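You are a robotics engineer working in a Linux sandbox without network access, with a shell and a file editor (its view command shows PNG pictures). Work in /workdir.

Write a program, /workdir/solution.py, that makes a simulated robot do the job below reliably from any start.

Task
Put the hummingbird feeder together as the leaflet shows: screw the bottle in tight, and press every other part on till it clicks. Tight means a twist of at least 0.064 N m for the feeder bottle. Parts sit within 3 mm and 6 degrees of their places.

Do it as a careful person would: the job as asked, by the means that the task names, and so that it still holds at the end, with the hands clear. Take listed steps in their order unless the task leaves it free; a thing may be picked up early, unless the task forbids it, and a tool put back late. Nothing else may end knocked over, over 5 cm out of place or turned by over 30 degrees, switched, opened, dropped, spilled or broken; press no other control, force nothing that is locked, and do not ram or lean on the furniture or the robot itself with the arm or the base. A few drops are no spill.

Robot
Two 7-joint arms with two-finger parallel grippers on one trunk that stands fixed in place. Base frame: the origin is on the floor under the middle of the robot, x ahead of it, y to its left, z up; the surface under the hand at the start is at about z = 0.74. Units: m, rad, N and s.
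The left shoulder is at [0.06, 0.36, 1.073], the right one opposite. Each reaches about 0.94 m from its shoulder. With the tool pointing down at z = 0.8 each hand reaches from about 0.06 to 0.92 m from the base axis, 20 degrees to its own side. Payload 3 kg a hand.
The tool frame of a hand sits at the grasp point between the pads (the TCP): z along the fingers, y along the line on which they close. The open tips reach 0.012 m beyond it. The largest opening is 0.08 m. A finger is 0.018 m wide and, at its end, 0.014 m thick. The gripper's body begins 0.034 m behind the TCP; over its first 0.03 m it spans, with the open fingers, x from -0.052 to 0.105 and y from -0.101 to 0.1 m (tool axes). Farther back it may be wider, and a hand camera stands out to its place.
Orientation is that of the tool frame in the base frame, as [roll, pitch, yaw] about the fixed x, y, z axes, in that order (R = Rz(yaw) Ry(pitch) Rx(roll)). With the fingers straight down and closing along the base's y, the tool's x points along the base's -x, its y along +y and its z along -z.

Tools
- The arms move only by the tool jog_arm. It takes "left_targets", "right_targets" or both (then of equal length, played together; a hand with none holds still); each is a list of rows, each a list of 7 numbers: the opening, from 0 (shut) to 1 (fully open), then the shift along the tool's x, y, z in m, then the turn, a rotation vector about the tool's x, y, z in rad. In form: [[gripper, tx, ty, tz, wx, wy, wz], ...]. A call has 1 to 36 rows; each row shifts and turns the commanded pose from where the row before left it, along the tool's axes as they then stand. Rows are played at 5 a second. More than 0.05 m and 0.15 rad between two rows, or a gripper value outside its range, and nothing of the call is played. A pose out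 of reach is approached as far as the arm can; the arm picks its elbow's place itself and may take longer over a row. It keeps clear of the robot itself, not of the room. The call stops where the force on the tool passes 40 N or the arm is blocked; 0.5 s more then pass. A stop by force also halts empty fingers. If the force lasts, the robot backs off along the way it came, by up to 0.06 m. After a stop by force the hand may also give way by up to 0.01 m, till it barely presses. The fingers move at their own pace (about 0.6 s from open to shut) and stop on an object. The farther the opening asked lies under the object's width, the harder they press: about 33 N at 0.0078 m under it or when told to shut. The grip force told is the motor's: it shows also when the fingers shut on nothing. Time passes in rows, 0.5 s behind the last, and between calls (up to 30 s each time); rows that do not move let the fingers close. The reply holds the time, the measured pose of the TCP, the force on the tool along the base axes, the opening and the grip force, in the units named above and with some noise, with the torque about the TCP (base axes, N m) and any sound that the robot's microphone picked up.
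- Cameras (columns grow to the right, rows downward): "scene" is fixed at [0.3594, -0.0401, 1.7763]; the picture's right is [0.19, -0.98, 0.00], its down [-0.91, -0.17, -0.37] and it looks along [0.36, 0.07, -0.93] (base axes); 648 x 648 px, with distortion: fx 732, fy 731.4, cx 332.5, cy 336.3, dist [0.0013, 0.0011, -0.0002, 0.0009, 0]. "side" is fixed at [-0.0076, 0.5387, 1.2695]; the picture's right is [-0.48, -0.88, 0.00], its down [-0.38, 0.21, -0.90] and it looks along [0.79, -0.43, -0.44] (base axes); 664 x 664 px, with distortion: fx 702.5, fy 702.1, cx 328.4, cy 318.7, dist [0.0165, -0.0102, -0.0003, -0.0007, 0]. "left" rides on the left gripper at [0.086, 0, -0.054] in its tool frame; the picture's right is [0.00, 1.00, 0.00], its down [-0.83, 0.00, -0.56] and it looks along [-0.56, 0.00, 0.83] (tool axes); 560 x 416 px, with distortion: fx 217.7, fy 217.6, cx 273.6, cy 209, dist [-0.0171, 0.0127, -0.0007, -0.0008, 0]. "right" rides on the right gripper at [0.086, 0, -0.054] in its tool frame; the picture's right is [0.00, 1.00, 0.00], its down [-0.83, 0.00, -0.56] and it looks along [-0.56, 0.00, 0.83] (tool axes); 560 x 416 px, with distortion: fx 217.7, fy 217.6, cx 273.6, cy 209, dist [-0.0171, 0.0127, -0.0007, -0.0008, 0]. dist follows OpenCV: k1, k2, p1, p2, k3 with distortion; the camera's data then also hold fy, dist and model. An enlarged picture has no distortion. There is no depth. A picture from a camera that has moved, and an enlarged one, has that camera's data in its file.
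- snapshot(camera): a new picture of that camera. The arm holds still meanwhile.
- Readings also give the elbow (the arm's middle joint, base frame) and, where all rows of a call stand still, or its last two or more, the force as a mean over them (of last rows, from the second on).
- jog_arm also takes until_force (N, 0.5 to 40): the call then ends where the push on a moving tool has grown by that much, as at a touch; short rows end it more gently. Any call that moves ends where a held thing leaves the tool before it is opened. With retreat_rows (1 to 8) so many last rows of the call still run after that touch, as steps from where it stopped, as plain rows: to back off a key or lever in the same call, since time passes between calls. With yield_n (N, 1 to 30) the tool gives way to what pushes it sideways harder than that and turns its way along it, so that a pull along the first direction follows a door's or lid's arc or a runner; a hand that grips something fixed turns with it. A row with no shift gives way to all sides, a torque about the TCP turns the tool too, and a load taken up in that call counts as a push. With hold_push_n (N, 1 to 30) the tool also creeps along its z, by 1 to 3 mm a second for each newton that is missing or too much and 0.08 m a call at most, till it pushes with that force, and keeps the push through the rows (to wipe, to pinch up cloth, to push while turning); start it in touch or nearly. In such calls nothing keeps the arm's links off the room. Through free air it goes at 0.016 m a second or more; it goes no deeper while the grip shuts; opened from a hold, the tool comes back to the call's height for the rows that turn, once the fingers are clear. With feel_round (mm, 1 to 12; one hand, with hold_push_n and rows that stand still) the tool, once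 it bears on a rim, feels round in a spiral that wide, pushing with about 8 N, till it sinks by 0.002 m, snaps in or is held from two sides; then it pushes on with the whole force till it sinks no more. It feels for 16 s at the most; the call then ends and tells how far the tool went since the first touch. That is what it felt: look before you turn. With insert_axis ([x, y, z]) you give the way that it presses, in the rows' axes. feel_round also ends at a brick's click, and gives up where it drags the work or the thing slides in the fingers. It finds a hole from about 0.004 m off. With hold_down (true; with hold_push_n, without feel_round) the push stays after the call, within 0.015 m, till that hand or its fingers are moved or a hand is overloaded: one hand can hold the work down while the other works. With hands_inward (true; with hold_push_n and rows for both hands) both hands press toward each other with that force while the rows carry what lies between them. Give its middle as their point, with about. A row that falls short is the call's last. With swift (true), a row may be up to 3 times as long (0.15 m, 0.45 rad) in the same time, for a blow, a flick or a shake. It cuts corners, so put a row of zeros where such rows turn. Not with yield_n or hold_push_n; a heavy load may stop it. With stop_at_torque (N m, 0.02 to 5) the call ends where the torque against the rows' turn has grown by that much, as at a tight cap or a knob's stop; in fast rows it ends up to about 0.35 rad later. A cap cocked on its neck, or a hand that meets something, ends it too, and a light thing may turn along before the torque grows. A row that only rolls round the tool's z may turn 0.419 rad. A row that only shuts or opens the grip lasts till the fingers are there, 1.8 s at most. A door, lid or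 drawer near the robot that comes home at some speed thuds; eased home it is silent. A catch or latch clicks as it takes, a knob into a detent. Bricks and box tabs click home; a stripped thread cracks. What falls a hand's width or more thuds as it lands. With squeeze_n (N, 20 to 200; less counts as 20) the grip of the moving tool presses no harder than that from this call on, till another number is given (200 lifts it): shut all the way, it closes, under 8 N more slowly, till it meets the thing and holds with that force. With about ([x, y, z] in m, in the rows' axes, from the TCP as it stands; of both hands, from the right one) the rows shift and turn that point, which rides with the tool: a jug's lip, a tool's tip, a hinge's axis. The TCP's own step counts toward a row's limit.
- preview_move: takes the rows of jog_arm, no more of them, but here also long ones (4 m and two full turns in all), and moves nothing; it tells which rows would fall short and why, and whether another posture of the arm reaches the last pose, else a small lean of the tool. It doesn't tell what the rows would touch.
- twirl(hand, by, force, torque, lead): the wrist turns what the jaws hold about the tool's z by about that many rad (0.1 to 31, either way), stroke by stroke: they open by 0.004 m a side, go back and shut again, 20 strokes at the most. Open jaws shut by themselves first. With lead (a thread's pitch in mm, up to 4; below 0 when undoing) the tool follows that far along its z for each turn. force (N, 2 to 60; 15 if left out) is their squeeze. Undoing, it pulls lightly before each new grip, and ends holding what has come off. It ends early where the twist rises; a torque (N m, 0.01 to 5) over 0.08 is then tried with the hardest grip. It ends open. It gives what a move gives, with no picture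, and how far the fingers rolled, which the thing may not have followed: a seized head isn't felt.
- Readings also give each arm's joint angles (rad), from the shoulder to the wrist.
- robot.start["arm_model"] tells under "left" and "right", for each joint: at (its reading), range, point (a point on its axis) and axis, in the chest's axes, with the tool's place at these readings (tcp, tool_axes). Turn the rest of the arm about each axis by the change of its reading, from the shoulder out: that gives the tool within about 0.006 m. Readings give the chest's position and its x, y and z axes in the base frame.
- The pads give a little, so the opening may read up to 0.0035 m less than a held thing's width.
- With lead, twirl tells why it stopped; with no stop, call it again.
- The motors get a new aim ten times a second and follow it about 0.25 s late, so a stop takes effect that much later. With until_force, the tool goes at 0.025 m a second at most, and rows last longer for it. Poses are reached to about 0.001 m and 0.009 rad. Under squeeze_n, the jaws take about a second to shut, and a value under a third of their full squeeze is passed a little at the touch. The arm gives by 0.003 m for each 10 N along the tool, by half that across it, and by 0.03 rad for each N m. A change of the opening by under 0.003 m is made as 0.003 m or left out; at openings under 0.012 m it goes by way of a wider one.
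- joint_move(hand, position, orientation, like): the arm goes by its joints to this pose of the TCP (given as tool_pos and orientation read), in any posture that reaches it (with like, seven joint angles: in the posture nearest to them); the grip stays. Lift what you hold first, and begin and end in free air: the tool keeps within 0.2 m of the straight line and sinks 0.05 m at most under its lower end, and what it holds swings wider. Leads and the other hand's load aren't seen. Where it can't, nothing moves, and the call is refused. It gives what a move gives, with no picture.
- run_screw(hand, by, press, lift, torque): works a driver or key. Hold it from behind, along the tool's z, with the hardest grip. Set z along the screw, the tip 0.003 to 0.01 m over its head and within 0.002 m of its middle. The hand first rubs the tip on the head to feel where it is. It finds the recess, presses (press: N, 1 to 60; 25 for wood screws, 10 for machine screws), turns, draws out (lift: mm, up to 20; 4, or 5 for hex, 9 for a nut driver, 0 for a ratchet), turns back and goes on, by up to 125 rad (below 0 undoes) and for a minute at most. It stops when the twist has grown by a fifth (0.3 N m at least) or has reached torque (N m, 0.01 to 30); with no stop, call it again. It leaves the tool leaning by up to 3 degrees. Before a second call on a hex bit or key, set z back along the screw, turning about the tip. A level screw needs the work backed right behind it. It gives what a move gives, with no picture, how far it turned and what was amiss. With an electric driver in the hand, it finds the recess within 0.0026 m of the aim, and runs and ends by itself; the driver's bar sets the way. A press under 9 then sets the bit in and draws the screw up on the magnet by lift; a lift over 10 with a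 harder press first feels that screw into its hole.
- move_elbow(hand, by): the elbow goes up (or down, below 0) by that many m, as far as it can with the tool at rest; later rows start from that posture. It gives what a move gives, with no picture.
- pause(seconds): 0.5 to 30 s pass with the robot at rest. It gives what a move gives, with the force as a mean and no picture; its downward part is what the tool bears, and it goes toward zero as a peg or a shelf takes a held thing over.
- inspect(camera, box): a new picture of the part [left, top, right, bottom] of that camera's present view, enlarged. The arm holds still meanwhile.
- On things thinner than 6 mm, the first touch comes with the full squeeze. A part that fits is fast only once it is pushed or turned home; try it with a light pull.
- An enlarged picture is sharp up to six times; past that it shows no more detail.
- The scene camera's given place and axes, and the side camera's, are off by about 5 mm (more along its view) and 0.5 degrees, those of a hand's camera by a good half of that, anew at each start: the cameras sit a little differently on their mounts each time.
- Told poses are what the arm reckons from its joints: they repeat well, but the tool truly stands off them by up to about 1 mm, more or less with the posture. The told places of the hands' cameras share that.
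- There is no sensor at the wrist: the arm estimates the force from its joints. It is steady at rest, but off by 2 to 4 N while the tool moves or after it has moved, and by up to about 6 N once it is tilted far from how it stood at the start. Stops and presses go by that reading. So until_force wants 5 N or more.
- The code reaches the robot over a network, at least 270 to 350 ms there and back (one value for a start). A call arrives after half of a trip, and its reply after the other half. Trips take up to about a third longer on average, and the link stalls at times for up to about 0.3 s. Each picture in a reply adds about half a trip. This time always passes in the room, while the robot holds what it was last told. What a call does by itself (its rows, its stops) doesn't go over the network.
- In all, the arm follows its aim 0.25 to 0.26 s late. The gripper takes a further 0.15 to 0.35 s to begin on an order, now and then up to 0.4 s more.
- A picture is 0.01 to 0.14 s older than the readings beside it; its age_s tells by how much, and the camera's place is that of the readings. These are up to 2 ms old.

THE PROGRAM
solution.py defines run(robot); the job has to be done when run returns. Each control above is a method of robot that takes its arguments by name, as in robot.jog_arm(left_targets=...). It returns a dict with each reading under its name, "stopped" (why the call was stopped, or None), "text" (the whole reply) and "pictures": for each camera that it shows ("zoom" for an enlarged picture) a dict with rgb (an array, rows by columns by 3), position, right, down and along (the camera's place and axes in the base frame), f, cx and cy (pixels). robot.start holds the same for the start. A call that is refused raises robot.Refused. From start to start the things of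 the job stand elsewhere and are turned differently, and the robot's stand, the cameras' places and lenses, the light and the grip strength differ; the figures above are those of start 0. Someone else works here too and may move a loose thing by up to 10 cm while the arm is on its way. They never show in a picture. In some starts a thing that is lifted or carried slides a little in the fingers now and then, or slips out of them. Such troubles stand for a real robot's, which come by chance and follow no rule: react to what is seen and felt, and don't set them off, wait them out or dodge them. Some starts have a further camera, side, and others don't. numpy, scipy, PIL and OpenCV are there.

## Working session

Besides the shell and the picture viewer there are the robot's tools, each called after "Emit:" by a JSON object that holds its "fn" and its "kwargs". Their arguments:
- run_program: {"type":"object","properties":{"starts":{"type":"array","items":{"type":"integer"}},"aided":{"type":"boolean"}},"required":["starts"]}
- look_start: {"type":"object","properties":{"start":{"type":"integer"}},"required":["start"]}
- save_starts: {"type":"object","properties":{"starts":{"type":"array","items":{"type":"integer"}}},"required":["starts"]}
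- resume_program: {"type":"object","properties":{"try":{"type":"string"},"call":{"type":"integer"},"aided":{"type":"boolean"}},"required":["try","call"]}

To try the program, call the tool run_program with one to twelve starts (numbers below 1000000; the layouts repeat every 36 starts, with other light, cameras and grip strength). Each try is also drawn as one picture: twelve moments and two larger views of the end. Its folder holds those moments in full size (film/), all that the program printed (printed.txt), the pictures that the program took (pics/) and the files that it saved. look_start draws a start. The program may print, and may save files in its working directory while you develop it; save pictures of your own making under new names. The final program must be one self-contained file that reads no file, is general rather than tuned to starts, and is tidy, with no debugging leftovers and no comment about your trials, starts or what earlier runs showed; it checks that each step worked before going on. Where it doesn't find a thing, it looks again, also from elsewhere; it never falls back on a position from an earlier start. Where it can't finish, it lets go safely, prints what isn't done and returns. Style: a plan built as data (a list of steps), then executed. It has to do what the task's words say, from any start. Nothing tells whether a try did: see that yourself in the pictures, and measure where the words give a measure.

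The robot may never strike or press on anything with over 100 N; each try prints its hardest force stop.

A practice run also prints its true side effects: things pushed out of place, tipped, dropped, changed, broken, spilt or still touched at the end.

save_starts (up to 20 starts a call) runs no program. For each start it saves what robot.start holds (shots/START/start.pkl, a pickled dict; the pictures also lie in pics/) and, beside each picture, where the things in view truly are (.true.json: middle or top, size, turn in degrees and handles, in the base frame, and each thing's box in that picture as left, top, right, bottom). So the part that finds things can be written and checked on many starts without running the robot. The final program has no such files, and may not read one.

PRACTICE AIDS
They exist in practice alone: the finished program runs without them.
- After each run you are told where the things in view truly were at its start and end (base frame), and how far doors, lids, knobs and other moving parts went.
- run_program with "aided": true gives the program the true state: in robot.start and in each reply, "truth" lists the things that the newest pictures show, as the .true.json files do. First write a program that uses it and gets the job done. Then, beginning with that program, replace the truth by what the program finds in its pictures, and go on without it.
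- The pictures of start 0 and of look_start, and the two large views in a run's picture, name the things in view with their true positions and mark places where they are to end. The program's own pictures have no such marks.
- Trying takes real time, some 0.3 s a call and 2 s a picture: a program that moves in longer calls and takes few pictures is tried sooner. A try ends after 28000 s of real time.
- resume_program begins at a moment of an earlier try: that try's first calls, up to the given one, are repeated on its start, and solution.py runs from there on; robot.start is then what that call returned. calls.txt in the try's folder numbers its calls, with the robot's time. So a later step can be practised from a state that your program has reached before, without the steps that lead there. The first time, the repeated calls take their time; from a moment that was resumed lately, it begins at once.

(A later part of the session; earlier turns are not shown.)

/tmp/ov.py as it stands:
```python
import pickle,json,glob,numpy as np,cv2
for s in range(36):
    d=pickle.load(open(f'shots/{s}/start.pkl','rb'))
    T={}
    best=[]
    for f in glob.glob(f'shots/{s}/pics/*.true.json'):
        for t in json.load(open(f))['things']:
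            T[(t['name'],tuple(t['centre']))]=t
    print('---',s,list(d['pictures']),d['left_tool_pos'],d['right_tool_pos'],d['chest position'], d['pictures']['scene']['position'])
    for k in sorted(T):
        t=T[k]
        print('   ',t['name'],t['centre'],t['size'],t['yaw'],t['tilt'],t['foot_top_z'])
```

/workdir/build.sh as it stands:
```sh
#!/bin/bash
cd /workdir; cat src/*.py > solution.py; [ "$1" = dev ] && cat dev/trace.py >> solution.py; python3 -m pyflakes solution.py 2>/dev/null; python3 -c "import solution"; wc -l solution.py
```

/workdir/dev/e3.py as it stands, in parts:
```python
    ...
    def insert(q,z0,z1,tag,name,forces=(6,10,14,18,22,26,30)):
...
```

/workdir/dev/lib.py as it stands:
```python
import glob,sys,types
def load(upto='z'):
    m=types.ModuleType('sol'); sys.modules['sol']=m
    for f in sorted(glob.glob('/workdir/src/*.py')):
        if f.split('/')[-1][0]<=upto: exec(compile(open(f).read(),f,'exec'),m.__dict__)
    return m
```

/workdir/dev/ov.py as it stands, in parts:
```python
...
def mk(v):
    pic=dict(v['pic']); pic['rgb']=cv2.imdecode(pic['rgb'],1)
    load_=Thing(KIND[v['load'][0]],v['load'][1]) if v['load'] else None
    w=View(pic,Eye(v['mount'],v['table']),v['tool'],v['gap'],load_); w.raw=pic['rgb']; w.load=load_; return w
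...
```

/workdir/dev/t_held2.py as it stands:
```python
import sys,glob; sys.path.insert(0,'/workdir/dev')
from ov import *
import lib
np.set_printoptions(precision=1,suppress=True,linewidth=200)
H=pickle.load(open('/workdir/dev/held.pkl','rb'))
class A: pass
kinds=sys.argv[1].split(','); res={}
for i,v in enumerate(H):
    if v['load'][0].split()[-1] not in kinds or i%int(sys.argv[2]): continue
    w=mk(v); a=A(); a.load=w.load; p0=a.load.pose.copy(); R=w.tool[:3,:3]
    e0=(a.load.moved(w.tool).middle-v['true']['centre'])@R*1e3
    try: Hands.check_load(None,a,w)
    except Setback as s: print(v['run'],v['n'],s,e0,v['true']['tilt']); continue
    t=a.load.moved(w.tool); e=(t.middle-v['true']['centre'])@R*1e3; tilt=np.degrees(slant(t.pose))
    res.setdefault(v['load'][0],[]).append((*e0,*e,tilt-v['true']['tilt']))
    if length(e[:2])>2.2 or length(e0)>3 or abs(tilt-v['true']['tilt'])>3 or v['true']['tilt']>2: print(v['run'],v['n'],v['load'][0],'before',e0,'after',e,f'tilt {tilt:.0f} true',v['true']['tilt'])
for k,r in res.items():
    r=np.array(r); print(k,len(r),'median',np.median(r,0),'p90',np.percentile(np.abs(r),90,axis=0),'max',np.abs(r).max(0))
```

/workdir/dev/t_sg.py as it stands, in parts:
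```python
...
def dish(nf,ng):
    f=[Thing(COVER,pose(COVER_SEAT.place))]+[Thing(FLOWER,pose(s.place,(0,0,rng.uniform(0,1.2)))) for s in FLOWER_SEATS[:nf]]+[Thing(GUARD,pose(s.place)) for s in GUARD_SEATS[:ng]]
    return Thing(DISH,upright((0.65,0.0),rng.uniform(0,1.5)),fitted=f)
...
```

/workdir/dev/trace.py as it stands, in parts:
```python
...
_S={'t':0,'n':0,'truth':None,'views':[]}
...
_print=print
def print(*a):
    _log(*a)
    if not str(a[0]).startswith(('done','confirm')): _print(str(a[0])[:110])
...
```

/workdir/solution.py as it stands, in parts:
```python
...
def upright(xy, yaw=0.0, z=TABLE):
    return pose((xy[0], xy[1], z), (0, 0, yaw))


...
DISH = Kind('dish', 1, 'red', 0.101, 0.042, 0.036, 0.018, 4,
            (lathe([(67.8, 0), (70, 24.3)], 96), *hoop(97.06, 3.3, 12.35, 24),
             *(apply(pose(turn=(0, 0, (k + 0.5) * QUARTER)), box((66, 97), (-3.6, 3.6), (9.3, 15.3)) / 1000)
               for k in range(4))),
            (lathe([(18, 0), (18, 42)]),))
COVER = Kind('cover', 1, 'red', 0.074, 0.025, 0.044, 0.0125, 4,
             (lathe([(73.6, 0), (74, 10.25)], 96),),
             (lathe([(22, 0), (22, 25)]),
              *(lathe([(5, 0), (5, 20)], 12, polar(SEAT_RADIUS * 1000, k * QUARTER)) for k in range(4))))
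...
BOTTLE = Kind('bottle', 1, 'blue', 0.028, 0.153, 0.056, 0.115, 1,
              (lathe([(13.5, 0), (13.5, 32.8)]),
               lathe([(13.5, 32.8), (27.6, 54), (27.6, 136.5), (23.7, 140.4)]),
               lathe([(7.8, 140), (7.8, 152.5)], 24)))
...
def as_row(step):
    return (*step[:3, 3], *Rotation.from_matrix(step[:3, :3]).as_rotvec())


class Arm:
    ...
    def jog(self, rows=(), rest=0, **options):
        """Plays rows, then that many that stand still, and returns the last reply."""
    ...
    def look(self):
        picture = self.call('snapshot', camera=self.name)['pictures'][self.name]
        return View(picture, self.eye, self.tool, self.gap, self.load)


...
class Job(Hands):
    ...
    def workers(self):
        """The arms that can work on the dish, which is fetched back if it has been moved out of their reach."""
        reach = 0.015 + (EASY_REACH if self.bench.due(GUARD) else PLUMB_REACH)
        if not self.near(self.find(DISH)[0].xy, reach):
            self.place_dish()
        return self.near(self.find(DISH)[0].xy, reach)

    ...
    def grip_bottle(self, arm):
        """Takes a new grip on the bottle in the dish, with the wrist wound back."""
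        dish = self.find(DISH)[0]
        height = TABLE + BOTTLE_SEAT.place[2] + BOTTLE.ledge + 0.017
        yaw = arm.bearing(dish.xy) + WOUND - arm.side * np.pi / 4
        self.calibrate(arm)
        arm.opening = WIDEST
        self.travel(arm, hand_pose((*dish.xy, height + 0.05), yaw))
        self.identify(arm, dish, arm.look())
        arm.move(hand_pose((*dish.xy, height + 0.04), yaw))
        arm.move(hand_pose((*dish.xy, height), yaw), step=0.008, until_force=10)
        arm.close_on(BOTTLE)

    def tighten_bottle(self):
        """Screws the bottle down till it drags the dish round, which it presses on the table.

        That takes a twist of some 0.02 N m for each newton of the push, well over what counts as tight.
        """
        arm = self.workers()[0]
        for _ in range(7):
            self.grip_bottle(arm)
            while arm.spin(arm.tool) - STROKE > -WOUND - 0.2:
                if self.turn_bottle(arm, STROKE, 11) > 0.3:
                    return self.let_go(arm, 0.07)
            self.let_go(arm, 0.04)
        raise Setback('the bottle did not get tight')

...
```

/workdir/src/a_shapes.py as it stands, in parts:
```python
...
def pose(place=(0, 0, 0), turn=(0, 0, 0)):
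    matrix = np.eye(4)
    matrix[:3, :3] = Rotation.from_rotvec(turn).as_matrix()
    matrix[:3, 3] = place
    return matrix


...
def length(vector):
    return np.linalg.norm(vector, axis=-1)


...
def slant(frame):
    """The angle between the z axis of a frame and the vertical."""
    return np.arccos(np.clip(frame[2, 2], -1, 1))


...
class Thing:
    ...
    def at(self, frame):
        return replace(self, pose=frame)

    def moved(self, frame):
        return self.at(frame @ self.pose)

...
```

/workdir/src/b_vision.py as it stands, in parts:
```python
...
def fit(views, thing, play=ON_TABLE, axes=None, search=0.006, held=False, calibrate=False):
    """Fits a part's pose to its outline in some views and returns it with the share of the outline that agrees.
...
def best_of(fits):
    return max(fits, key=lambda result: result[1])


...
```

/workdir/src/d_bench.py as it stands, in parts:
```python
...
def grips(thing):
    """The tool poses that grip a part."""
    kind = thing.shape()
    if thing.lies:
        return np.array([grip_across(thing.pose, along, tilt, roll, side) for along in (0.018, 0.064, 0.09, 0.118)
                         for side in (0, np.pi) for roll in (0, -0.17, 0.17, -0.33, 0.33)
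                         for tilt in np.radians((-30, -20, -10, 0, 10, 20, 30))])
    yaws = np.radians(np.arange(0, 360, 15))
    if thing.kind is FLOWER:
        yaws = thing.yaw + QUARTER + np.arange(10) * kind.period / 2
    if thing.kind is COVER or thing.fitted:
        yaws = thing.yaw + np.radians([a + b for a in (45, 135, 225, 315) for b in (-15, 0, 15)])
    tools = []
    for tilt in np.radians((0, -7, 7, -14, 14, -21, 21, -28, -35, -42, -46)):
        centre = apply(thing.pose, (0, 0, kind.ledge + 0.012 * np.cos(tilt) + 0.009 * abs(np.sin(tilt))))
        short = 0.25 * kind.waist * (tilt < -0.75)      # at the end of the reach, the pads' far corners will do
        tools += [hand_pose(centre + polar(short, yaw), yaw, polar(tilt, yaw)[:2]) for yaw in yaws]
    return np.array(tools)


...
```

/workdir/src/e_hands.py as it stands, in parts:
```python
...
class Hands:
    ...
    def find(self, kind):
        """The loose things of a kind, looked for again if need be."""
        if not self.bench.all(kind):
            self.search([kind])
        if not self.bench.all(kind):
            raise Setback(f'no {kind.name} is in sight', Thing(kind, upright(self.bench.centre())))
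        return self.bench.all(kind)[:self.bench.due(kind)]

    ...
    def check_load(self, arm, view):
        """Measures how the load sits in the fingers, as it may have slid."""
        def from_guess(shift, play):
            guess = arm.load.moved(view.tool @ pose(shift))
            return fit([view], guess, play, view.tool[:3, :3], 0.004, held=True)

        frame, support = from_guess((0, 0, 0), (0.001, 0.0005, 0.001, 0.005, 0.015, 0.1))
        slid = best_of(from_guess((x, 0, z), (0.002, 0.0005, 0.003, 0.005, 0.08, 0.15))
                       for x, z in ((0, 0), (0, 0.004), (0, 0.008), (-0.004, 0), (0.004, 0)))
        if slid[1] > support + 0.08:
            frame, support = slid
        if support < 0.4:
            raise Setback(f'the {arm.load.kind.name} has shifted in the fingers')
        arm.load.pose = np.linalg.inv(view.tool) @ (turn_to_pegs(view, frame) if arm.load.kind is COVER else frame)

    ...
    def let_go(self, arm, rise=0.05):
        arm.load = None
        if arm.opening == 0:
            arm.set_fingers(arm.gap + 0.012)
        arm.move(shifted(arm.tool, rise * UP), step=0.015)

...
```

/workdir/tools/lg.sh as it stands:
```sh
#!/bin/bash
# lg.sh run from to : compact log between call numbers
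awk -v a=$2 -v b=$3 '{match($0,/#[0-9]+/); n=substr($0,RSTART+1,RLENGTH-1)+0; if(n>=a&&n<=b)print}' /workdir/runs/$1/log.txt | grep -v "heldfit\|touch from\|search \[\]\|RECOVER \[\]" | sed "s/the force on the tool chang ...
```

```bash
cd /workdir; cat > dev/t_held3.py <<'E'
import sys,glob; sys.path.insert(0,'/workdir/dev')
from ov import *
np.set_printoptions(precision=1,suppress=True,linewidth=200)
H=pickle.load(open('/workdir/dev/held.pkl','rb'))
kinds=sys.argv[1].split(','); res={}
for i,v in enumerate(H):
    if v['load'][0].split()[-1] not in kinds or v['run']=='029_start29': continue
    w=mk(v); R=w.tool[:3,:3]; load=w.load
    def from_guess(shift, play): return fit([w], load.moved(w.tool @ pose(shift)), play, R, 0.004, held=True)
    def err(f): return (load.at(f).middle-v['true']['centre'])@R*1e3
    f,s=from_guess((0,0,0),(0.0005, 0.0005, 0.0005, 0.005, 0.008, 0.1))
    g,t=best_of(from_guess((x, 0, z), (0.002, 0.0005, 0.003, 0.005, 0.08, 0.15)) for x, z in ((0, 0), (0, 0.004), (0, 0.008), (-0.004, 0), (0.004, 0)))
    e0=err(w.tool@load.pose)
    res.setdefault(v['load'][0],[]).append((*e0,*err(f),np.degrees(slant(f))-v['true']['tilt'],s*100))
    if t>s+0.08 or length(e0)>2.8: print(v['run'],v['n'],v['load'][0],'before',e0,f'base {s:.2f}',err(f),f'slid {t:.2f}',err(g),f'tilt {np.degrees(slant(g)):.0f} true',v['true']['tilt'])
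for k,r in res.items():
    r=np.array(r); print(k,len(r),'median',np.median(r,0),'p90',np.percentile(np.abs(r),90,axis=0),'sup5',np.percentile(r[:,-1],[0,5,25]))
E
python3 dev/t_held3.py guard,cap,cover > /tmp/a.txt 2>&1 & python3 dev/t_held3.py flower,bottle > /tmp/b.txt 2>&1; wait; cat /tmp/a.txt /tmp/b.txt
```

```text
023_start1 245 bee guard before [-0.4 -0.2 -0.1] base 0.79 [-0.6 -0.1 -0.4] slid 0.87 [ 1.  -0.4 -0.6] tilt 8 true 0
025_start17 222 bee guard before [ 0.6 -0.  -1. ] base 0.85 [ 0.5  0.1 -1. ] slid 0.93 [ 0.2  0.1 -0.8] tilt 1 true 0
025_start17 389 hanger cap before [-0.6 -0.  -3.2] base 0.84 [ 0.7  0.2 -1.4] slid 0.86 [-1.3  0.1  1.2] tilt 4 true 0
025_start20 180 bee guard before [ 0.5 -0.1 -0. ] base 0.74 [ 0.6 -0.2  0.1] slid 0.85 [-0.8 -0.4  2. ] tilt 12 true 0
025_start20 356 hanger cap before [-1.   0.1 -0.2] base 0.75 [-1.3  0.1 -0.8] slid 0.84 [-4.4  0.1  2.9] tilt 5 true 0
025_start21 372 hanger cap before [ 0.2  0.1 -0.2] base 0.70 [ 0.1 -0.3 -0.2] slid 0.85 [-3.   0.1  2.5] tilt 6 true 0
027_start23 1070 bee guard before [-5.7  1.9  0.8] base 0.88 [-6.6  2.4 -0.5] slid 0.89 [-6.1  2.4 -1.1] tilt 7 true 92
027_start23 1094 bee guard before [-3.   0.9  0.9] base 0.91 [-4.5  1.3 -1.1] slid 0.92 [-4.4  1.3 -1.6] tilt 4 true 88
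027_start23 1118 bee guard before [-3.8  0.   1. ] base 0.94 [-5.3  0.5 -1.4] slid 1.00 [-4.1  0.4 -2.4] tilt 8 true 90
027_start23 1141 bee guard before [-2.3 -0.5  0.8] base 0.53 [-2.5  0.3  0.7] slid 0.64 [-4.   0.4  2. ] tilt 12 true 93
027_start23 1144 bee guard before [-11.   -0.4   7.7] base 0.57 [-11.7  -1.4   6.6] slid 0.62 [-11.7  -1.6   5.7] tilt 5 true 88
030_start26 261 bee guard before [ 0.9  0.  -0.4] base 0.88 [ 1.1 -0.2  0. ] slid 1.00 [-1.1 -0.2  2.2] tilt 5 true 0
030_start30 228 bee guard before [-0.2  1.4 -0.6] base 0.90 [-0.1  1.5 -0.2] slid 1.00 [-3.2  1.6  2.6] tilt 8 true 0
031_start30 208 bee guard before [-1.1 -0.  -1.6] base 0.72 [-0.3  0.  -0.6] slid 0.94 [-3.   0.1  2.6] tilt 11 true 0
cover 43 median [ 0.  -0.  -0.1 -0.1 -0.1 -0.   0.3 74.1] p90 [ 0.8  0.7  0.6  1.1  0.8  0.6  0.5 77.2] sup5 [44.3 47.3 71.9]
bee guard 140 median [-0.2 -0.  -0.3 -0.1  0.1 -0.2  0.2 95.7] p90 [  1.1   0.8   0.8   1.1   1.    0.9   0.6 100. ] sup5 [53.1 76.6 90. ]
hanger cap 29 median [-0.2 -0.  -0.2 -0.4  0.2 -0.6  0.2 80.6] p90 [ 1.   0.7  0.5  1.1  0.7  1.   0.5 85.3] sup5 [69.6 70.9 78.5]
023_start13 148 flower before [ 0.1 -0.6 -0.4] base 0.76 [-0.2 -1.  -0.5] slid 0.85 [-1.2 -0.9  0.1] tilt 4 true 0
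023_start16 95 flower before [-0.7 -0.1  0.8] base 0.84 [-0.8 -0.   0.8] slid 0.92 [-0.3  0.3  0.6] tilt 4 true 0
025_start24 138 flower before [-0.5  0.1  0.2] base 0.81 [-0.5  0.6  0.4] slid 0.89 [-4.4  0.2  3.1] tilt 5 true 0
025_start25 403 flower before [-1.3 -0.9 -0.3] base 0.75 [-1.4 -1.4 -0.2] slid 0.84 [-3.8 -1.8  1.4] tilt 3 true 0
029_start28 178 bottle before [-0.1 -0.2 -2.8] base 0.65 [ 0.  -0.7 -2.1] slid 0.77 [ 0.3 -0.5  0.4] tilt 4 true 3
029_start30 175 bottle before [-0.8  0.9  0.5] base 0.55 [-0.8  0.8  1. ] slid 0.64 [-1.   0.8  1.5] tilt 1 true 0
030_start18 148 flower before [-0.5 -0.9  0.2] base 0.82 [-0.6 -1.1  0.5] slid 0.93 [-3.  -1.3  2.1] tilt 4 true 0
030_start25 356 bottle before [-1.8  0.5 -4.7] base 0.63 [-0.4  0.8 -2.7] slid 0.72 [0.4 0.6 0.3] tilt 5 true 4
030_start26 328 bottle before [ 1.6 -0.1 -4.6] base 0.44 [ 2.  -0.5 -4. ] slid 0.68 [ 0.7 -0.1  0.1] tilt 7 true 5
030_start30 137 flower before [-0.4  0.8 -0.1] base 0.86 [-0.7  0.7 -0.2] slid 0.95 [-0.   0.7 -0.7] tilt 3 true 0
030_start31 150 flower before [-0.9  0.4  0.3] base 0.79 [-0.9  0.3  0.5] slid 0.90 [-3.8  0.7  2.5] tilt 8 true 0
031_start30 137 flower before [-0.1  0.3  0.1] base 0.84 [-0.5  0.6 -0.2] slid 0.94 [ 0.2  0.4 -0.7] tilt 3 true 0
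031_start36 169 flower before [-1.8  0.1  0. ] base 0.79 [-1.7  0.1  0.4] slid 0.89 [-0.3  0.5 -0.6] tilt 4 true 0
031_start36 186 flower before [-0.5 -0.2  0.3] base 0.82 [-0.6 -0.4  0.4] slid 0.90 [-4.6 -0.6  3.2] tilt 3 true 0
bottle 71 median [-0.4 -0.  -0.1 -0.3 -0.   0.   0.4 69.5] p90 [ 1.5  0.8  1.2  1.   0.8  1.3  1.  79.8] sup5 [44.3 58.5 63.2]
flower 143 median [-0.4  0.   0.  -0.5  0.   0.1  0.6 86.7] p90 [ 1.3  0.8  0.6  1.3  1.   0.7  0.8 91.5] sup5 [58.7 72.8 82.5]
```

```bash
cd /workdir; python3 - <<'E'
import sys; sys.path.insert(0,'tools'); from sub import sub
sub('src/e_hands.py',
("""        frame, support = from_guess((0, 0, 0), (0.001, 0.0005, 0.001, 0.005, 0.015, 0.1))
        slid = best_of(from_guess((x, 0, z), (0.002, 0.0005, 0.003, 0.005, 0.08, 0.15))
                       for x, z in ((0, 0), (0, 0.004), (0, 0.008), (-0.004, 0), (0.004, 0)))
        if slid[1] > support + 0.08:
            frame, support = slid
""","""        frame, support = from_guess((0, 0, 0), (0.0005, 0.0005, 0.0012, 0.005, 0.008, 0.1))
        if support < 0.69:
            slid = best_of(from_guess((x, 0, z), (0.0015, 0.0005, 0.003, 0.005, 0.08, 0.15))
                           for x, z in ((0, 0), (0, 0.004), (0, 0.008), (-0.004, 0), (0.004, 0)))
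            if slid[1] > support + 0.06:
                frame, support = slid
"""))
E
(python3 dev/t_held2.py guard,cap,cover 1) > /tmp/a.txt 2>&1 & python3 dev/t_held2.py flower,bottle 1 > /tmp/b.txt 2>&1; wait; cat /tmp/a.txt /tmp/b.txt
```

```text
025_start17 389 hanger cap before [-0.6 -0.  -3.2] after [-0.1  0.2 -0.4] tilt 1 true 0
027_start23 1070 bee guard before [-5.7  1.9  0.8] after [-5.9  2.4 -1.2] tilt 0 true 92
027_start23 1094 bee guard before [-3.   0.9  0.9] after [-3.4  1.3 -2.3] tilt 0 true 88
027_start23 1118 bee guard before [-3.8  0.   1. ] after [-4.2  0.5 -2.4] tilt 0 true 90
027_start23 1141 bee guard before [-2.3 -0.5  0.8] after [-3.4  0.4  1.6] tilt 12 true 93
027_start23 1144 bee guard before [-11.   -0.4   7.7] after [-11.2  -1.3   6. ] tilt 0 true 88
027_start5 990 bee guard before [-2.  -1.5 -0.3] after [-2.4 -1.6 -3. ] tilt 0 true 118
031_start30 410 hanger cap before [-0.7  0.7 -0.2] after [-3.5  0.9  1.5] tilt 4 true 0
cover 44 median [ 0.1 -0.1 -0.1 -0.1 -0.1  0.   0.3] p90 [0.8 0.7 0.6 1.  0.8 0.7 0.5] max [1.2 1.1 1.7 1.4 1.3 0.9 0.8]
bee guard 141 median [-0.2 -0.  -0.3 -0.1  0.  -0.2  0.2] p90 [1.1 0.8 0.8 1.1 0.9 1.  0.6] max [ 11.    1.9   7.7  11.2   2.4   6.  117.9]
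hanger cap 29 median [-0.2 -0.  -0.2 -0.1  0.2 -0.6  0.3] p90 [1.  0.7 0.5 1.  0.7 1.3 0.5] max [1.2 0.7 3.2 3.5 0.9 1.9 4.4]
023_start1 169 flower before [-0.1 -0.6 -0.5] after [ 1.8  0.1 -1.9] tilt 4 true 0
025_start25 504 flower before [-0.5 -1.  -0.5] after [-3.9 -1.1  1.6] tilt 5 true 0
029_start28 178 bottle before [-0.1 -0.2 -2.8] after [ 0.1 -0.5  0.7] tilt 5 true 3
029_start29 453 bottle before [ 2.4 -0.2  1.8] after [ 1.5  0.1 -1. ] tilt 1 true 2
030_start18 371 bottle before [-1.1  0.   1.4] after [-0.4 -0.1 -0. ] tilt 3 true 3
030_start25 356 bottle before [-1.8  0.5 -4.7] after [-0.8  0.8 -1.9] tilt 1 true 4
030_start26 328 bottle before [ 1.6 -0.1 -4.6] after [ 0.6 -0.1  0.2] tilt 7 true 5
031_start36 321 bottle before [-0.  0. -2.] after [ 0.   0.3 -1. ] tilt 1 true 3
bottle 117 median [-0.8 -0.1 -0.2 -0.7 -0.1  0.3  0.3] p90 [1.6 0.7 0.9 1.5 0.8 1.3 0.9] max [2.4 1.5 4.7 2.1 1.3 2.8 3.4]
flower 144 median [-0.4  0.   0.  -0.6  0.   0.2  0.6] p90 [1.2 0.8 0.6 1.4 1.  0.9 0.9] max [1.8 1.3 0.9 3.9 1.4 1.9 4.9]
```

```bash
cd /workdir; python3 - <<'E'
import sys; sys.path.insert(0,'tools'); from sub import sub
sub('src/e_hands.py',("        if support < 0.69:\n","        if support < (0.69 if arm.load.kind in (COVER, BOTTLE) else 0.55):\n"))
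E
cat > dev/e15.py <<'E'


def _test(self):
    arm=self.workers()[0]; dish=self.find(DISH)[0]
    self.grip_bottle(arm)
    def yaws():
        arm.look(); t={x['name']:x['yaw'] for x in _S['truth']}; return t.get('nectar dish'),t.get('feeder bottle')
    def turn(angle,push,n=4):
        axis=upright(dish.xy); step=np.linalg.inv(arm.tool)@axis@pose(turn=(0,0,angle/n))@np.linalg.inv(axis)@arm.tool
        r=arm.jog([as_row(step)]*n,rest=0,hold_push_n=push)
        _print(f'turn {angle:+.2f} push {push} fz',r[arm.name+'_ft_force'][2],'tz',r[arm.name+'_wrist_torque'][2],yaws())
    _print(yaws())
    for a,p in ((-0.3,11),(0.2,3),(-0.2,3),(0.2,6),(-0.2,6),(0.2,9),(-0.2,9),(0.2,14),(0.2,20),(0.2,28)): turn(a,p)
    self.let_go(arm,0.07)
_mp=make_plan
def make_plan():
    p=_mp(); return p[:3]+p[12:15]+[('test',_test)]
E
./build.sh dev; cat dev/e15.py >> solution.py
```

```text
2035 solution.py
```

Emit:
{"fn": "run_program", "kwargs": {"starts": [27,34], "aided": true}}

```text
start 27: the program ran to its end; ended at 384 s after 201 calls; force stops 0; side effects: none; picture: runs/032_start27/film.png
truly, at the start (base frame, m): nectar dish middle [0.754, 0.037, 0.761], turned 71.0 degrees; feeder cover middle [0.78, 0.3, 0.752], turned -83.0 degrees; feeder flower middle [0.525, 0.215, 0.749], turned 130.0 degrees; bee guard middle [0.709, -0.322, 0.748], turned -120.0 degrees; feeder flower middle [0.652, 0.247, 0.749], turned -80.0 degrees; bee guard middle [0.557, -0.308, 0.748], turned 159.0 degrees; feeder flower middle [0.584, 0.088, 0.749], turned 29.0 degrees; bee guard middle [0.699, -0.276, 0.748], turned -157.0 degrees; feeder flower middle [0.584, 0.167, 0.749], turned 16.0 degrees; bee guard middle [0.614, -0.347, 0.748], turned 62.0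 degrees; feeder bottle middle [0.604, -0.134, 0.768], turned -48.0 degrees; hanger cap middle [0.805, -0.281, 0.76], turned -137.0 degrees; leaflet middle [1.004, 0.068, 0.873], turned -91.0 degrees; draining peg middle [0.772, -0.179, 0.761], turned -90.0 degrees
truly, at the end (base frame, m): nectar dish middle [0.687, 0.0, 0.761], turned 32.0 degrees; feeder cover middle [0.687, 0.0, 0.77], turned -147.0 degrees; feeder flower middle [0.525, 0.215, 0.749], turned 130.0 degrees; bee guard middle [0.709, -0.322, 0.748], turned -120.0 degrees; feeder flower middle [0.652, 0.247, 0.749], turned -80.0 degrees; bee guard middle [0.557, -0.308, 0.748], turned 159.0 degrees; feeder flower middle [0.584, 0.088, 0.749], turned 29.0 degrees; bee guard middle [0.699, -0.276, 0.748], turned -157.0 degrees; feeder flower middle [0.584, 0.167, 0.749], turned 16.0 degrees; bee guard middle [0.614, -0.347, 0.748], turned 62.0 degrees; feeder bottle middle [0.687, 0.0, 0.843], turned -54.0 degrees; hanger cap middle [0.805, -0.281, 0.76], turned -137.0 degrees; draining peg middle [0.772, -0.179, 0.761], turned -90.0 degrees; leaflet middle [1.004, 0.068, 0.873], turned -91.0 degrees
(49.0, -71.0)
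turn -0.30 push 11 fz 10.6 tz 0.24 (32.0, -88.0)
turn +0.20 push 3 fz 4.4 tz -0.13 (38.0, -77.0)
turn -0.20 push 3 fz 3.1 tz 0.07 (32.0, -88.0)
turn +0.20 push 6 fz 3.6 tz -0.07 (33.0, -77.0)
turn -0.20 push 6 fz 6.1 tz -0.03 (32.0, -88.0)
turn +0.20 push 9 fz 9.6 tz 0.03 (32.0, -77.0)
turn -0.20 push 9 fz 9.4 tz 0.11 (32.0, -88.0)
turn +0.20 push 14 fz 13.9 tz -0.16 (32.0, -77.0)
turn +0.20 push 20 fz 20.2 tz -0.12 (32.0, -66.0)
turn +0.20 push 28 fz 28.9 tz -0.05 (32.0, -54.0)
the feeder is together

start 34: the program ran to its end; ended at 492 s after 262 calls; force stops 0; side effects: none; picture: runs/032_start34/film.png
truly, at the start (base frame, m): nectar dish middle [0.784, 0.08, 0.761], turned 91.0 degrees; feeder cover middle [0.802, 0.317, 0.752], turned -157.0 degrees; feeder flower middle [0.709, 0.494, 0.749], turned 134.0 degrees; bee guard middle [0.583, -0.092, 0.748], turned -123.0 degrees; feeder flower middle [0.639, 0.404, 0.749], turned -93.0 degrees; bee guard middle [0.63, -0.092, 0.748], turned -134.0 degrees; feeder flower middle [0.644, -0.002, 0.749], turned 9.0 degrees; bee guard middle [0.708, -0.095, 0.748], turned 154.0 degrees; feeder flower middle [0.562, 0.482, 0.749], turned 16.0 degrees; bee guard middle [0.828, -0.309, 0.748], turned 146.0 degrees; feeder bottle middle [0.772, -0.237, 0.768], turned -73.0 degrees; hanger cap middle [0.614, -0.194, 0.76], turned 38.0 degrees
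truly, at the end (base frame, m): nectar dish middle [0.637, 0.028, 0.761], turned 17.0 degrees; feeder cover middle [0.637, 0.028, 0.77], turned 108.0 degrees; feeder flower middle [0.709, 0.494, 0.749], turned 134.0 degrees; bee guard middle [0.583, -0.092, 0.748], turned -123.0 degrees; feeder flower middle [0.639, 0.404, 0.749], turned -93.0 degrees; bee guard middle [0.579, -0.29, 0.748], turned -134.0 degrees; feeder flower middle [0.64, 0.229, 0.749], turned 19.0 degrees; bee guard middle [0.708, -0.095, 0.748], turned 154.0 degrees; feeder flower middle [0.562, 0.482, 0.749], turned 16.0 degrees; bee guard middle [0.828, -0.309, 0.748], turned 146.0 degrees; feeder bottle middle [0.637, 0.028, 0.843], turned -94.0 degrees; hanger cap middle [0.614, -0.194, 0.76], turned 38.0 degrees; draining peg middle [0.827, -0.15, 0.761], turned -101.0 degrees; leaflet middle [1.05, 0.16, 0.873], turned -94.0 degrees
(35.0, -111.0)
turn -0.30 push 11 fz 10.7 tz 0.16 (18.0, -128.0)
turn +0.20 push 3 fz 3.0 tz -0.16 (23.0, -117.0)
turn -0.20 push 3 fz 4.4 tz -0.1 (17.0, -128.0)
turn +0.20 push 6 fz 8.2 tz -0.14 (19.0, -117.0)
turn -0.20 push 6 fz 5.1 tz -0.01 (17.0, -128.0)
turn +0.20 push 9 fz 8.8 tz -0.02 (17.0, -117.0)
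turn -0.20 push 9 fz 9.0 tz 0.09 (17.0, -128.0)
turn +0.20 push 14 fz 14.1 tz -0.21 (17.0, -117.0)
turn +0.20 push 20 fz 21.1 tz -0.12 (17.0, -106.0)
turn +0.20 push 28 fz 30.7 tz -0.27 (17.0, -94.0)
the feeder is together
```

```bash
cd /workdir; cat > dev/e15.py <<'E'


def _test(self):
    arm=self.workers()[0]; dish=self.find(DISH)[0]
    self.grip_bottle(arm)
    def yaws():
        arm.look(); t={x['name']:x['yaw'] for x in _S['truth']}; return t.get('nectar dish'),t.get('feeder bottle')
    def turn(angle,push,n=4):
        axis=upright(dish.xy); step=np.linalg.inv(arm.tool)@axis@pose(turn=(0,0,angle/n))@np.linalg.inv(axis)@arm.tool
        r0=arm.jog(rest=8,hold_push_n=push)
        r=arm.jog([as_row(step)]*n,rest=0,hold_push_n=push)
        _print(f'turn {angle:+.2f} push {push} fz',r0[arm.name+'_ft_force'][2],r[arm.name+'_ft_force'][2],'tz',r0[arm.name+'_wrist_torque'][2],r[arm.name+'_wrist_torque'][2],yaws())
    _print(yaws(),[t for t in _S['truth'] if 'bottle' in t['name']][0].keys())
    for a,p in ((0.15,2),(0.15,4),(0.15,6),(0.15,8),(0.15,10),(0.15,12),(-0.6,3),(-0.2,6),(-0.2,11),(-0.2,16),(0.15,3),(0.15,6),(0.15,10)): turn(a,p)
    self.let_go(arm,0.07)
_mp=make_plan
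def make_plan():
    p=_mp(); return p[:3]+p[12:15]+[('test',_test)]
E
./build.sh dev; cat dev/e15.py >> solution.py; sed -i 's/arm.spin(arm.tool) - STROKE > -WOUND - 0.2/arm.spin(arm.tool) - STROKE > -WOUND - 0.2/; s/yaw = arm.bearing(dish.xy) + WOUND - arm.side \* np.pi \/ 4/yaw = arm.bearing(dish.xy) + (WOUND if not _S.get("test") else 0) - arm.side * np.pi \/ 4/; s/^def _test(self):/def _test(self):\n    _S["test"]=1/' solution.py; grep -n '_S.get("test")\|_S\["test"\]' solution.py
```

```text
2035 solution.py
1769:        yaw = arm.bearing(dish.xy) + (WOUND if not _S.get("test") else 0) - arm.side * np.pi / 4
2039:    _S["test"]=1
```

Emit:
{"fn": "run_program", "kwargs": {"starts": [27,37], "aided": true}}

```text
start 27: the program ran to its end; ended at 469 s after 241 calls; force stops 0; side effects: none; picture: runs/033_start27/film.png
truly, at the start (base frame, m): nectar dish middle [0.754, 0.037, 0.761], turned 71.0 degrees; feeder cover middle [0.78, 0.3, 0.752], turned -83.0 degrees; feeder flower middle [0.525, 0.215, 0.749], turned 130.0 degrees; bee guard middle [0.709, -0.322, 0.748], turned -120.0 degrees; feeder flower middle [0.652, 0.247, 0.749], turned -80.0 degrees; bee guard middle [0.557, -0.308, 0.748], turned 159.0 degrees; feeder flower middle [0.584, 0.088, 0.749], turned 29.0 degrees; bee guard middle [0.699, -0.276, 0.748], turned -157.0 degrees; feeder flower middle [0.584, 0.167, 0.749], turned 16.0 degrees; bee guard middle [0.614, -0.347, 0.748], turned 62.0 degrees; feeder bottle middle [0.604, -0.134, 0.768], turned -48.0 degrees; hanger cap middle [0.805, -0.281, 0.76], turned -137.0 degrees; leaflet middle [1.004, 0.068, 0.873], turned -91.0 degrees; draining peg middle [0.772, -0.179, 0.761], turned -90.0 degrees
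truly, at the end (base frame, m): nectar dish middle [0.684, 0.0, 0.761], turned -10.0 degrees; feeder cover middle [0.684, 0.0, 0.77], turned 170.0 degrees; feeder flower middle [0.525, 0.215, 0.749], turned 130.0 degrees; bee guard middle [0.709, -0.322, 0.748], turned -120.0 degrees; feeder flower middle [0.652, 0.247, 0.749], turned -80.0 degrees; bee guard middle [0.557, -0.308, 0.748], turned 159.0 degrees; feeder flower middle [0.584, 0.088, 0.749], turned 29.0 degrees; bee guard middle [0.699, -0.276, 0.748], turned -157.0 degrees; feeder flower middle [0.584, 0.167, 0.749], turned 16.0 degrees; bee guard middle [0.614, -0.347, 0.748], turned 62.0 degrees; feeder bottle middle [0.684, 0.0, 0.843], turned -111.0 degrees; hanger cap middle [0.805, -0.281, 0.76], turned -137.0 degrees; draining peg middle [0.772, -0.179, 0.761], turned -90.0 degrees; leaflet middle [1.004, 0.068, 0.873], turned -91.0 degrees
setback (press the cover on): the fingers did not close on the cover
(1.0, -120.0) dict_keys(['name', 'centre', 'size', 'yaw', 'tilt', 'foot_top_z'])
turn +0.15 push 2 fz 3.1 1.9 tz 0.08 -0.02 (7.0, -111.0)
turn +0.15 push 4 fz 4.3 1.2 tz -0.03 0.04 (12.0, -103.0)
turn +0.15 push 6 fz 6.0 6.8 tz 0.06 -0.21 (13.0, -94.0)
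turn +0.15 push 8 fz 8.1 7.5 tz -0.19 -0.03 (14.0, -86.0)
turn +0.15 push 10 fz 9.0 9.6 tz -0.01 0.12 (14.0, -77.0)
turn +0.15 push 12 fz 11.4 13.0 tz 0.13 -0.11 (14.0, -68.0)
turn -0.60 push 3 fz 2.5 2.5 tz -0.07 0.06 (12.0, -102.0)
turn -0.20 push 6 fz 5.9 7.1 tz 0.05 -0.04 (7.0, -114.0)
turn -0.20 push 11 fz 10.8 9.9 tz -0.04 0.19 (-5.0, -125.0)
turn -0.20 push 16 fz 16.9 16.5 tz 0.17 0.36 (-16.0, -137.0)
turn +0.15 push 3 fz 2.0 3.6 tz 0.06 0.05 (-10.0, -129.0)
turn +0.15 push 6 fz 5.5 4.4 tz 0.06 -0.09 (-10.0, -120.0)
turn +0.15 push 10 fz 10.7 9.9 tz -0.03 -0.14 (-10.0, -111.0)
the feeder is together

start 37: the program ran to its end; ended at 678 s after 305 calls; force stops 0; side effects: none; picture: runs/033_start37/film.png
truly, at the start (base frame, m): nectar dish middle [0.738, 0.076, 0.761], turned -89.0 degrees; feeder cover middle [0.746, 0.402, 0.752], turned 110.0 degrees; feeder flower middle [0.583, -0.05, 0.749], turned 123.0 degrees; bee guard middle [0.526, 0.115, 0.748], turned 0.0 degrees; feeder flower middle [0.563, 0.074, 0.749], turned 89.0 degrees; bee guard middle [0.631, -0.226, 0.748], turned 99.0 degrees; feeder flower middle [0.585, 0.279, 0.749], turned -15.0 degrees; bee guard middle [0.729, -0.077, 0.748], turned -42.0 degrees; feeder flower middle [0.564, 0.475, 0.749], turned 120.0 degrees; bee guard middle [0.572, -0.182, 0.748], turned 35.0 degrees; feeder bottle middle [0.702, -0.345, 0.768], turned 116.0 degrees; hanger cap middle [0.626, -0.283, 0.76], turned -146.0 degrees; draining peg middle [0.772, -0.179, 0.761], turned -90.0 degrees
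truly, at the end (base frame, m): nectar dish middle [0.64, 0.061, 0.761], turned -88.0 degrees; feeder cover middle [0.64, 0.061, 0.77], turned 93.0 degrees; feeder flower middle [0.561, -0.09, 0.749], turned 133.0 degrees; bee guard middle [0.526, 0.115, 0.748], turned 0.0 degrees; feeder flower middle [0.68, 0.251, 0.749], turned 97.0 degrees; bee guard middle [0.631, -0.226, 0.748], turned 99.0 degrees; feeder flower middle [0.585, 0.279, 0.749], turned -15.0 degrees; bee guard middle [0.714, -0.069, 0.748], turned -45.0 degrees; feeder flower middle [0.564, 0.475, 0.749], turned 120.0 degrees; bee guard middle [0.572, -0.182, 0.748], turned 35.0 degrees; feeder bottle middle [0.903, -0.011, 0.768], turned 173.0 degrees; hanger cap middle [0.626, -0.283, 0.76], turned -146.0 degrees; draining peg middle [0.771, -0.177, 0.761], turned -90.0 degrees
setback (press the cover on): the cover slipped out of the fingers
setback (stand the bottle on the draining peg): the bottle is not as it was
setback (set the bottle into the dish): the bottle slipped out of the fingers
setback (set the bottle into the dish): the bottle slipped out of the fingers
setback (set the bottle into the dish): the bottle is out of reach
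setback (set the bottle into the dish): the bottle is out of reach
setback (set the bottle into the dish): the bottle is out of reach
setback (set the bottle into the dish): the bottle is out of reach
setback (set the bottle into the dish): the bottle is out of reach
setback (set the bottle into the dish): the bottle is out of reach
not done: set the bottle into the dish; screw the bottle tight; test
```

```bash
cd /workdir; tools/lg.sh 033_start37 0 999 170 | awk '/done: stand the bottle/{f=1} f' | head -50; tools/lg.sh 033_start37 0 999 170 | grep -B3 -A6 "not as it was"
```

```text
#193] done: stand the bottle on the draining peg
#193] pick right bottle [ 0.7714 -0.1783]
#196] saw bottle [ 0.7706 -0.1768] yaw -120.0 0.83 err=[-1.4 -0.8] z=[0.754, 0.907] tilt=0
#201] jog right {} [0.7707, -0.1769, 0.9159] f [0.5, 3.3, 0.9] tz -0.09 gap 0.025 the held thing left the tool; the commanded p 
#201] setback (set the bottle into the dish): the bottle slipped out of the fingers
#215] stray? bottle [ 0.7703 -0.1765] 1.00
#215] pose support 0.34
#215] tracked bottle RESTS 0.86 err=[ 0.4 -0.8] z=[0.754, 0.907] tilt=0
#215] pick right bottle [ 0.7714 -0.1768]
#220] saw bottle [ 0.7704 -0.1764] yaw 112.9 0.85 err=[-0.6 -0.4] z=[0.754, 0.907] tilt=0
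#225] holds 0.0557 at [ -0.3665 0.1218 127.3996] lean 0 spin 1.31
#227] jog right {} [0.7227, -0.0888, 0.928] f [0.6, 2.2, 1.5] tz -0.18 gap 0.0013 the held thing left the tool; the commanded p 
#227] setback (set the bottle into the dish): the bottle slipped out of the fingers
#246] stray? bottle [ 0.7225 -0.0885] 0.97
#246] pose support -0.33
#263] stray? bottle [ 0.7225 -0.0885] 1.00
#280] stray? bottle [ 0.8976 -0.0134] 0.95
#280] pose support 0.74
#280] tracked bottle RESTS 0.84 err=[0.9 0.7] z=[0.728, 0.808] tilt=90
#283] saw bottle [ 0.9053 -0.0103] yaw -97.4 0.82 err=[2.3 0.7] z=[0.728, 0.808] tilt=90
#283] setback (set the bottle into the dish): the bottle is out of reach
#287] saw bottle [ 0.905 -0.0102] yaw -97.5 0.82 err=[2. 0.8] z=[0.728, 0.808] tilt=90
#287] setback (set the bottle into the dish): the bottle is out of reach
#291] saw bottle [ 0.905 -0.01 ] yaw -97.4 0.82 err=[2. 1.] z=[0.728, 0.808] tilt=90
#291] setback (set the bottle into the dish): the bottle is out of reach
#295] saw bottle [ 0.905 -0.0101] yaw -97.6 0.85 err=[2. 0.9] z=[0.728, 0.808] tilt=90
#295] setback (set the bottle into the dish): the bottle is out of reach
#299] saw bottle [ 0.9049 -0.0101] yaw -97.8 0.85 err=[1.9 0.9] z=[0.728, 0.808] tilt=90
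#299] setback (set the bottle into the dish): the bottle is out of reach
#303] saw bottle [ 0.905 -0.0099] yaw -97.5 0.84 err=[2. 1.1] z=[0.728, 0.808] tilt=90
#303] setback (set the bottle into the dish): the bottle is out of reach
#305] done: let go of everything
#305] not done: set the bottle into the dish; screw the bottle tight; test
#305] end; real 578 elbow -0.3959 164
#143] done: press the cover on
#149] saw draining peg [ 0.7718 -0.178 ] yaw 0.0 1.0 err=[-0.2 1. ] z=[0.74, 0.782] tilt=0
#149] pick right bottle [ 0.698 -0.3494]
#152] setback (stand the bottle on the draining peg): the bottle is not as it was
#165] stray? bottle [ 0.698 -0.3494] 0.95
#165] pose support -0.43
#165] tracked bottle RESTS 0.49 err=[ 0.4 -1. ] z=[0.731, 0.805] tilt=90
#170] saw draining peg [ 0.7714 -0.1783] yaw -0.0 0.96 err=[-0.6 0.7] z=[0.74, 0.782] tilt=0
#170] pick right bottle [ 0.7094 -0.422 ]
#173] saw bottle [ 0.709 -0.421] yaw 114.2 1.0 err=[0. 0.] z=[0.731, 0.805] tilt=90
```

View /workdir/runs/033_start37/film.png

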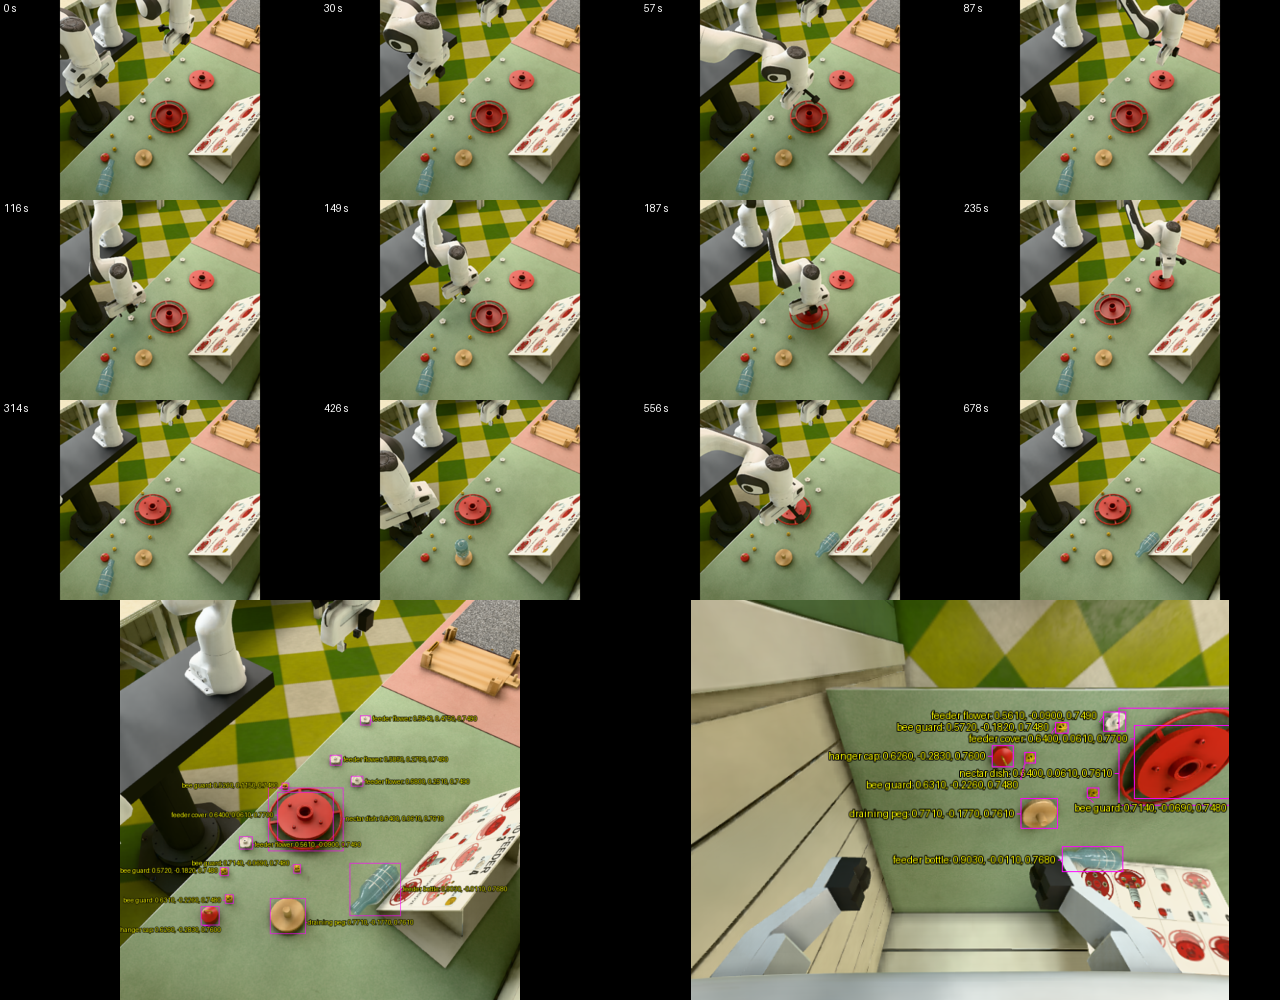

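```bash
cd /workdir; python3 - <<'E'
import sys; sys.path.insert(0,'tools'); from sub import sub
sub('src/d_bench.py',
("""for side in (0, np.pi) for roll in (0, -0.17, 0.17, -0.33, 0.33)
                         for tilt in np.radians((-30, -20, -10, 0, 10, 20, 30))])""",
"""for side in (0, np.pi) for roll in (0, -0.17, 0.17, -0.33, 0.33, -0.45, 0.45)
                         for tilt in np.radians(np.arange(-50, 51, 10))])"""))
E
./build.sh dev
```

```text
2035 solution.py
```

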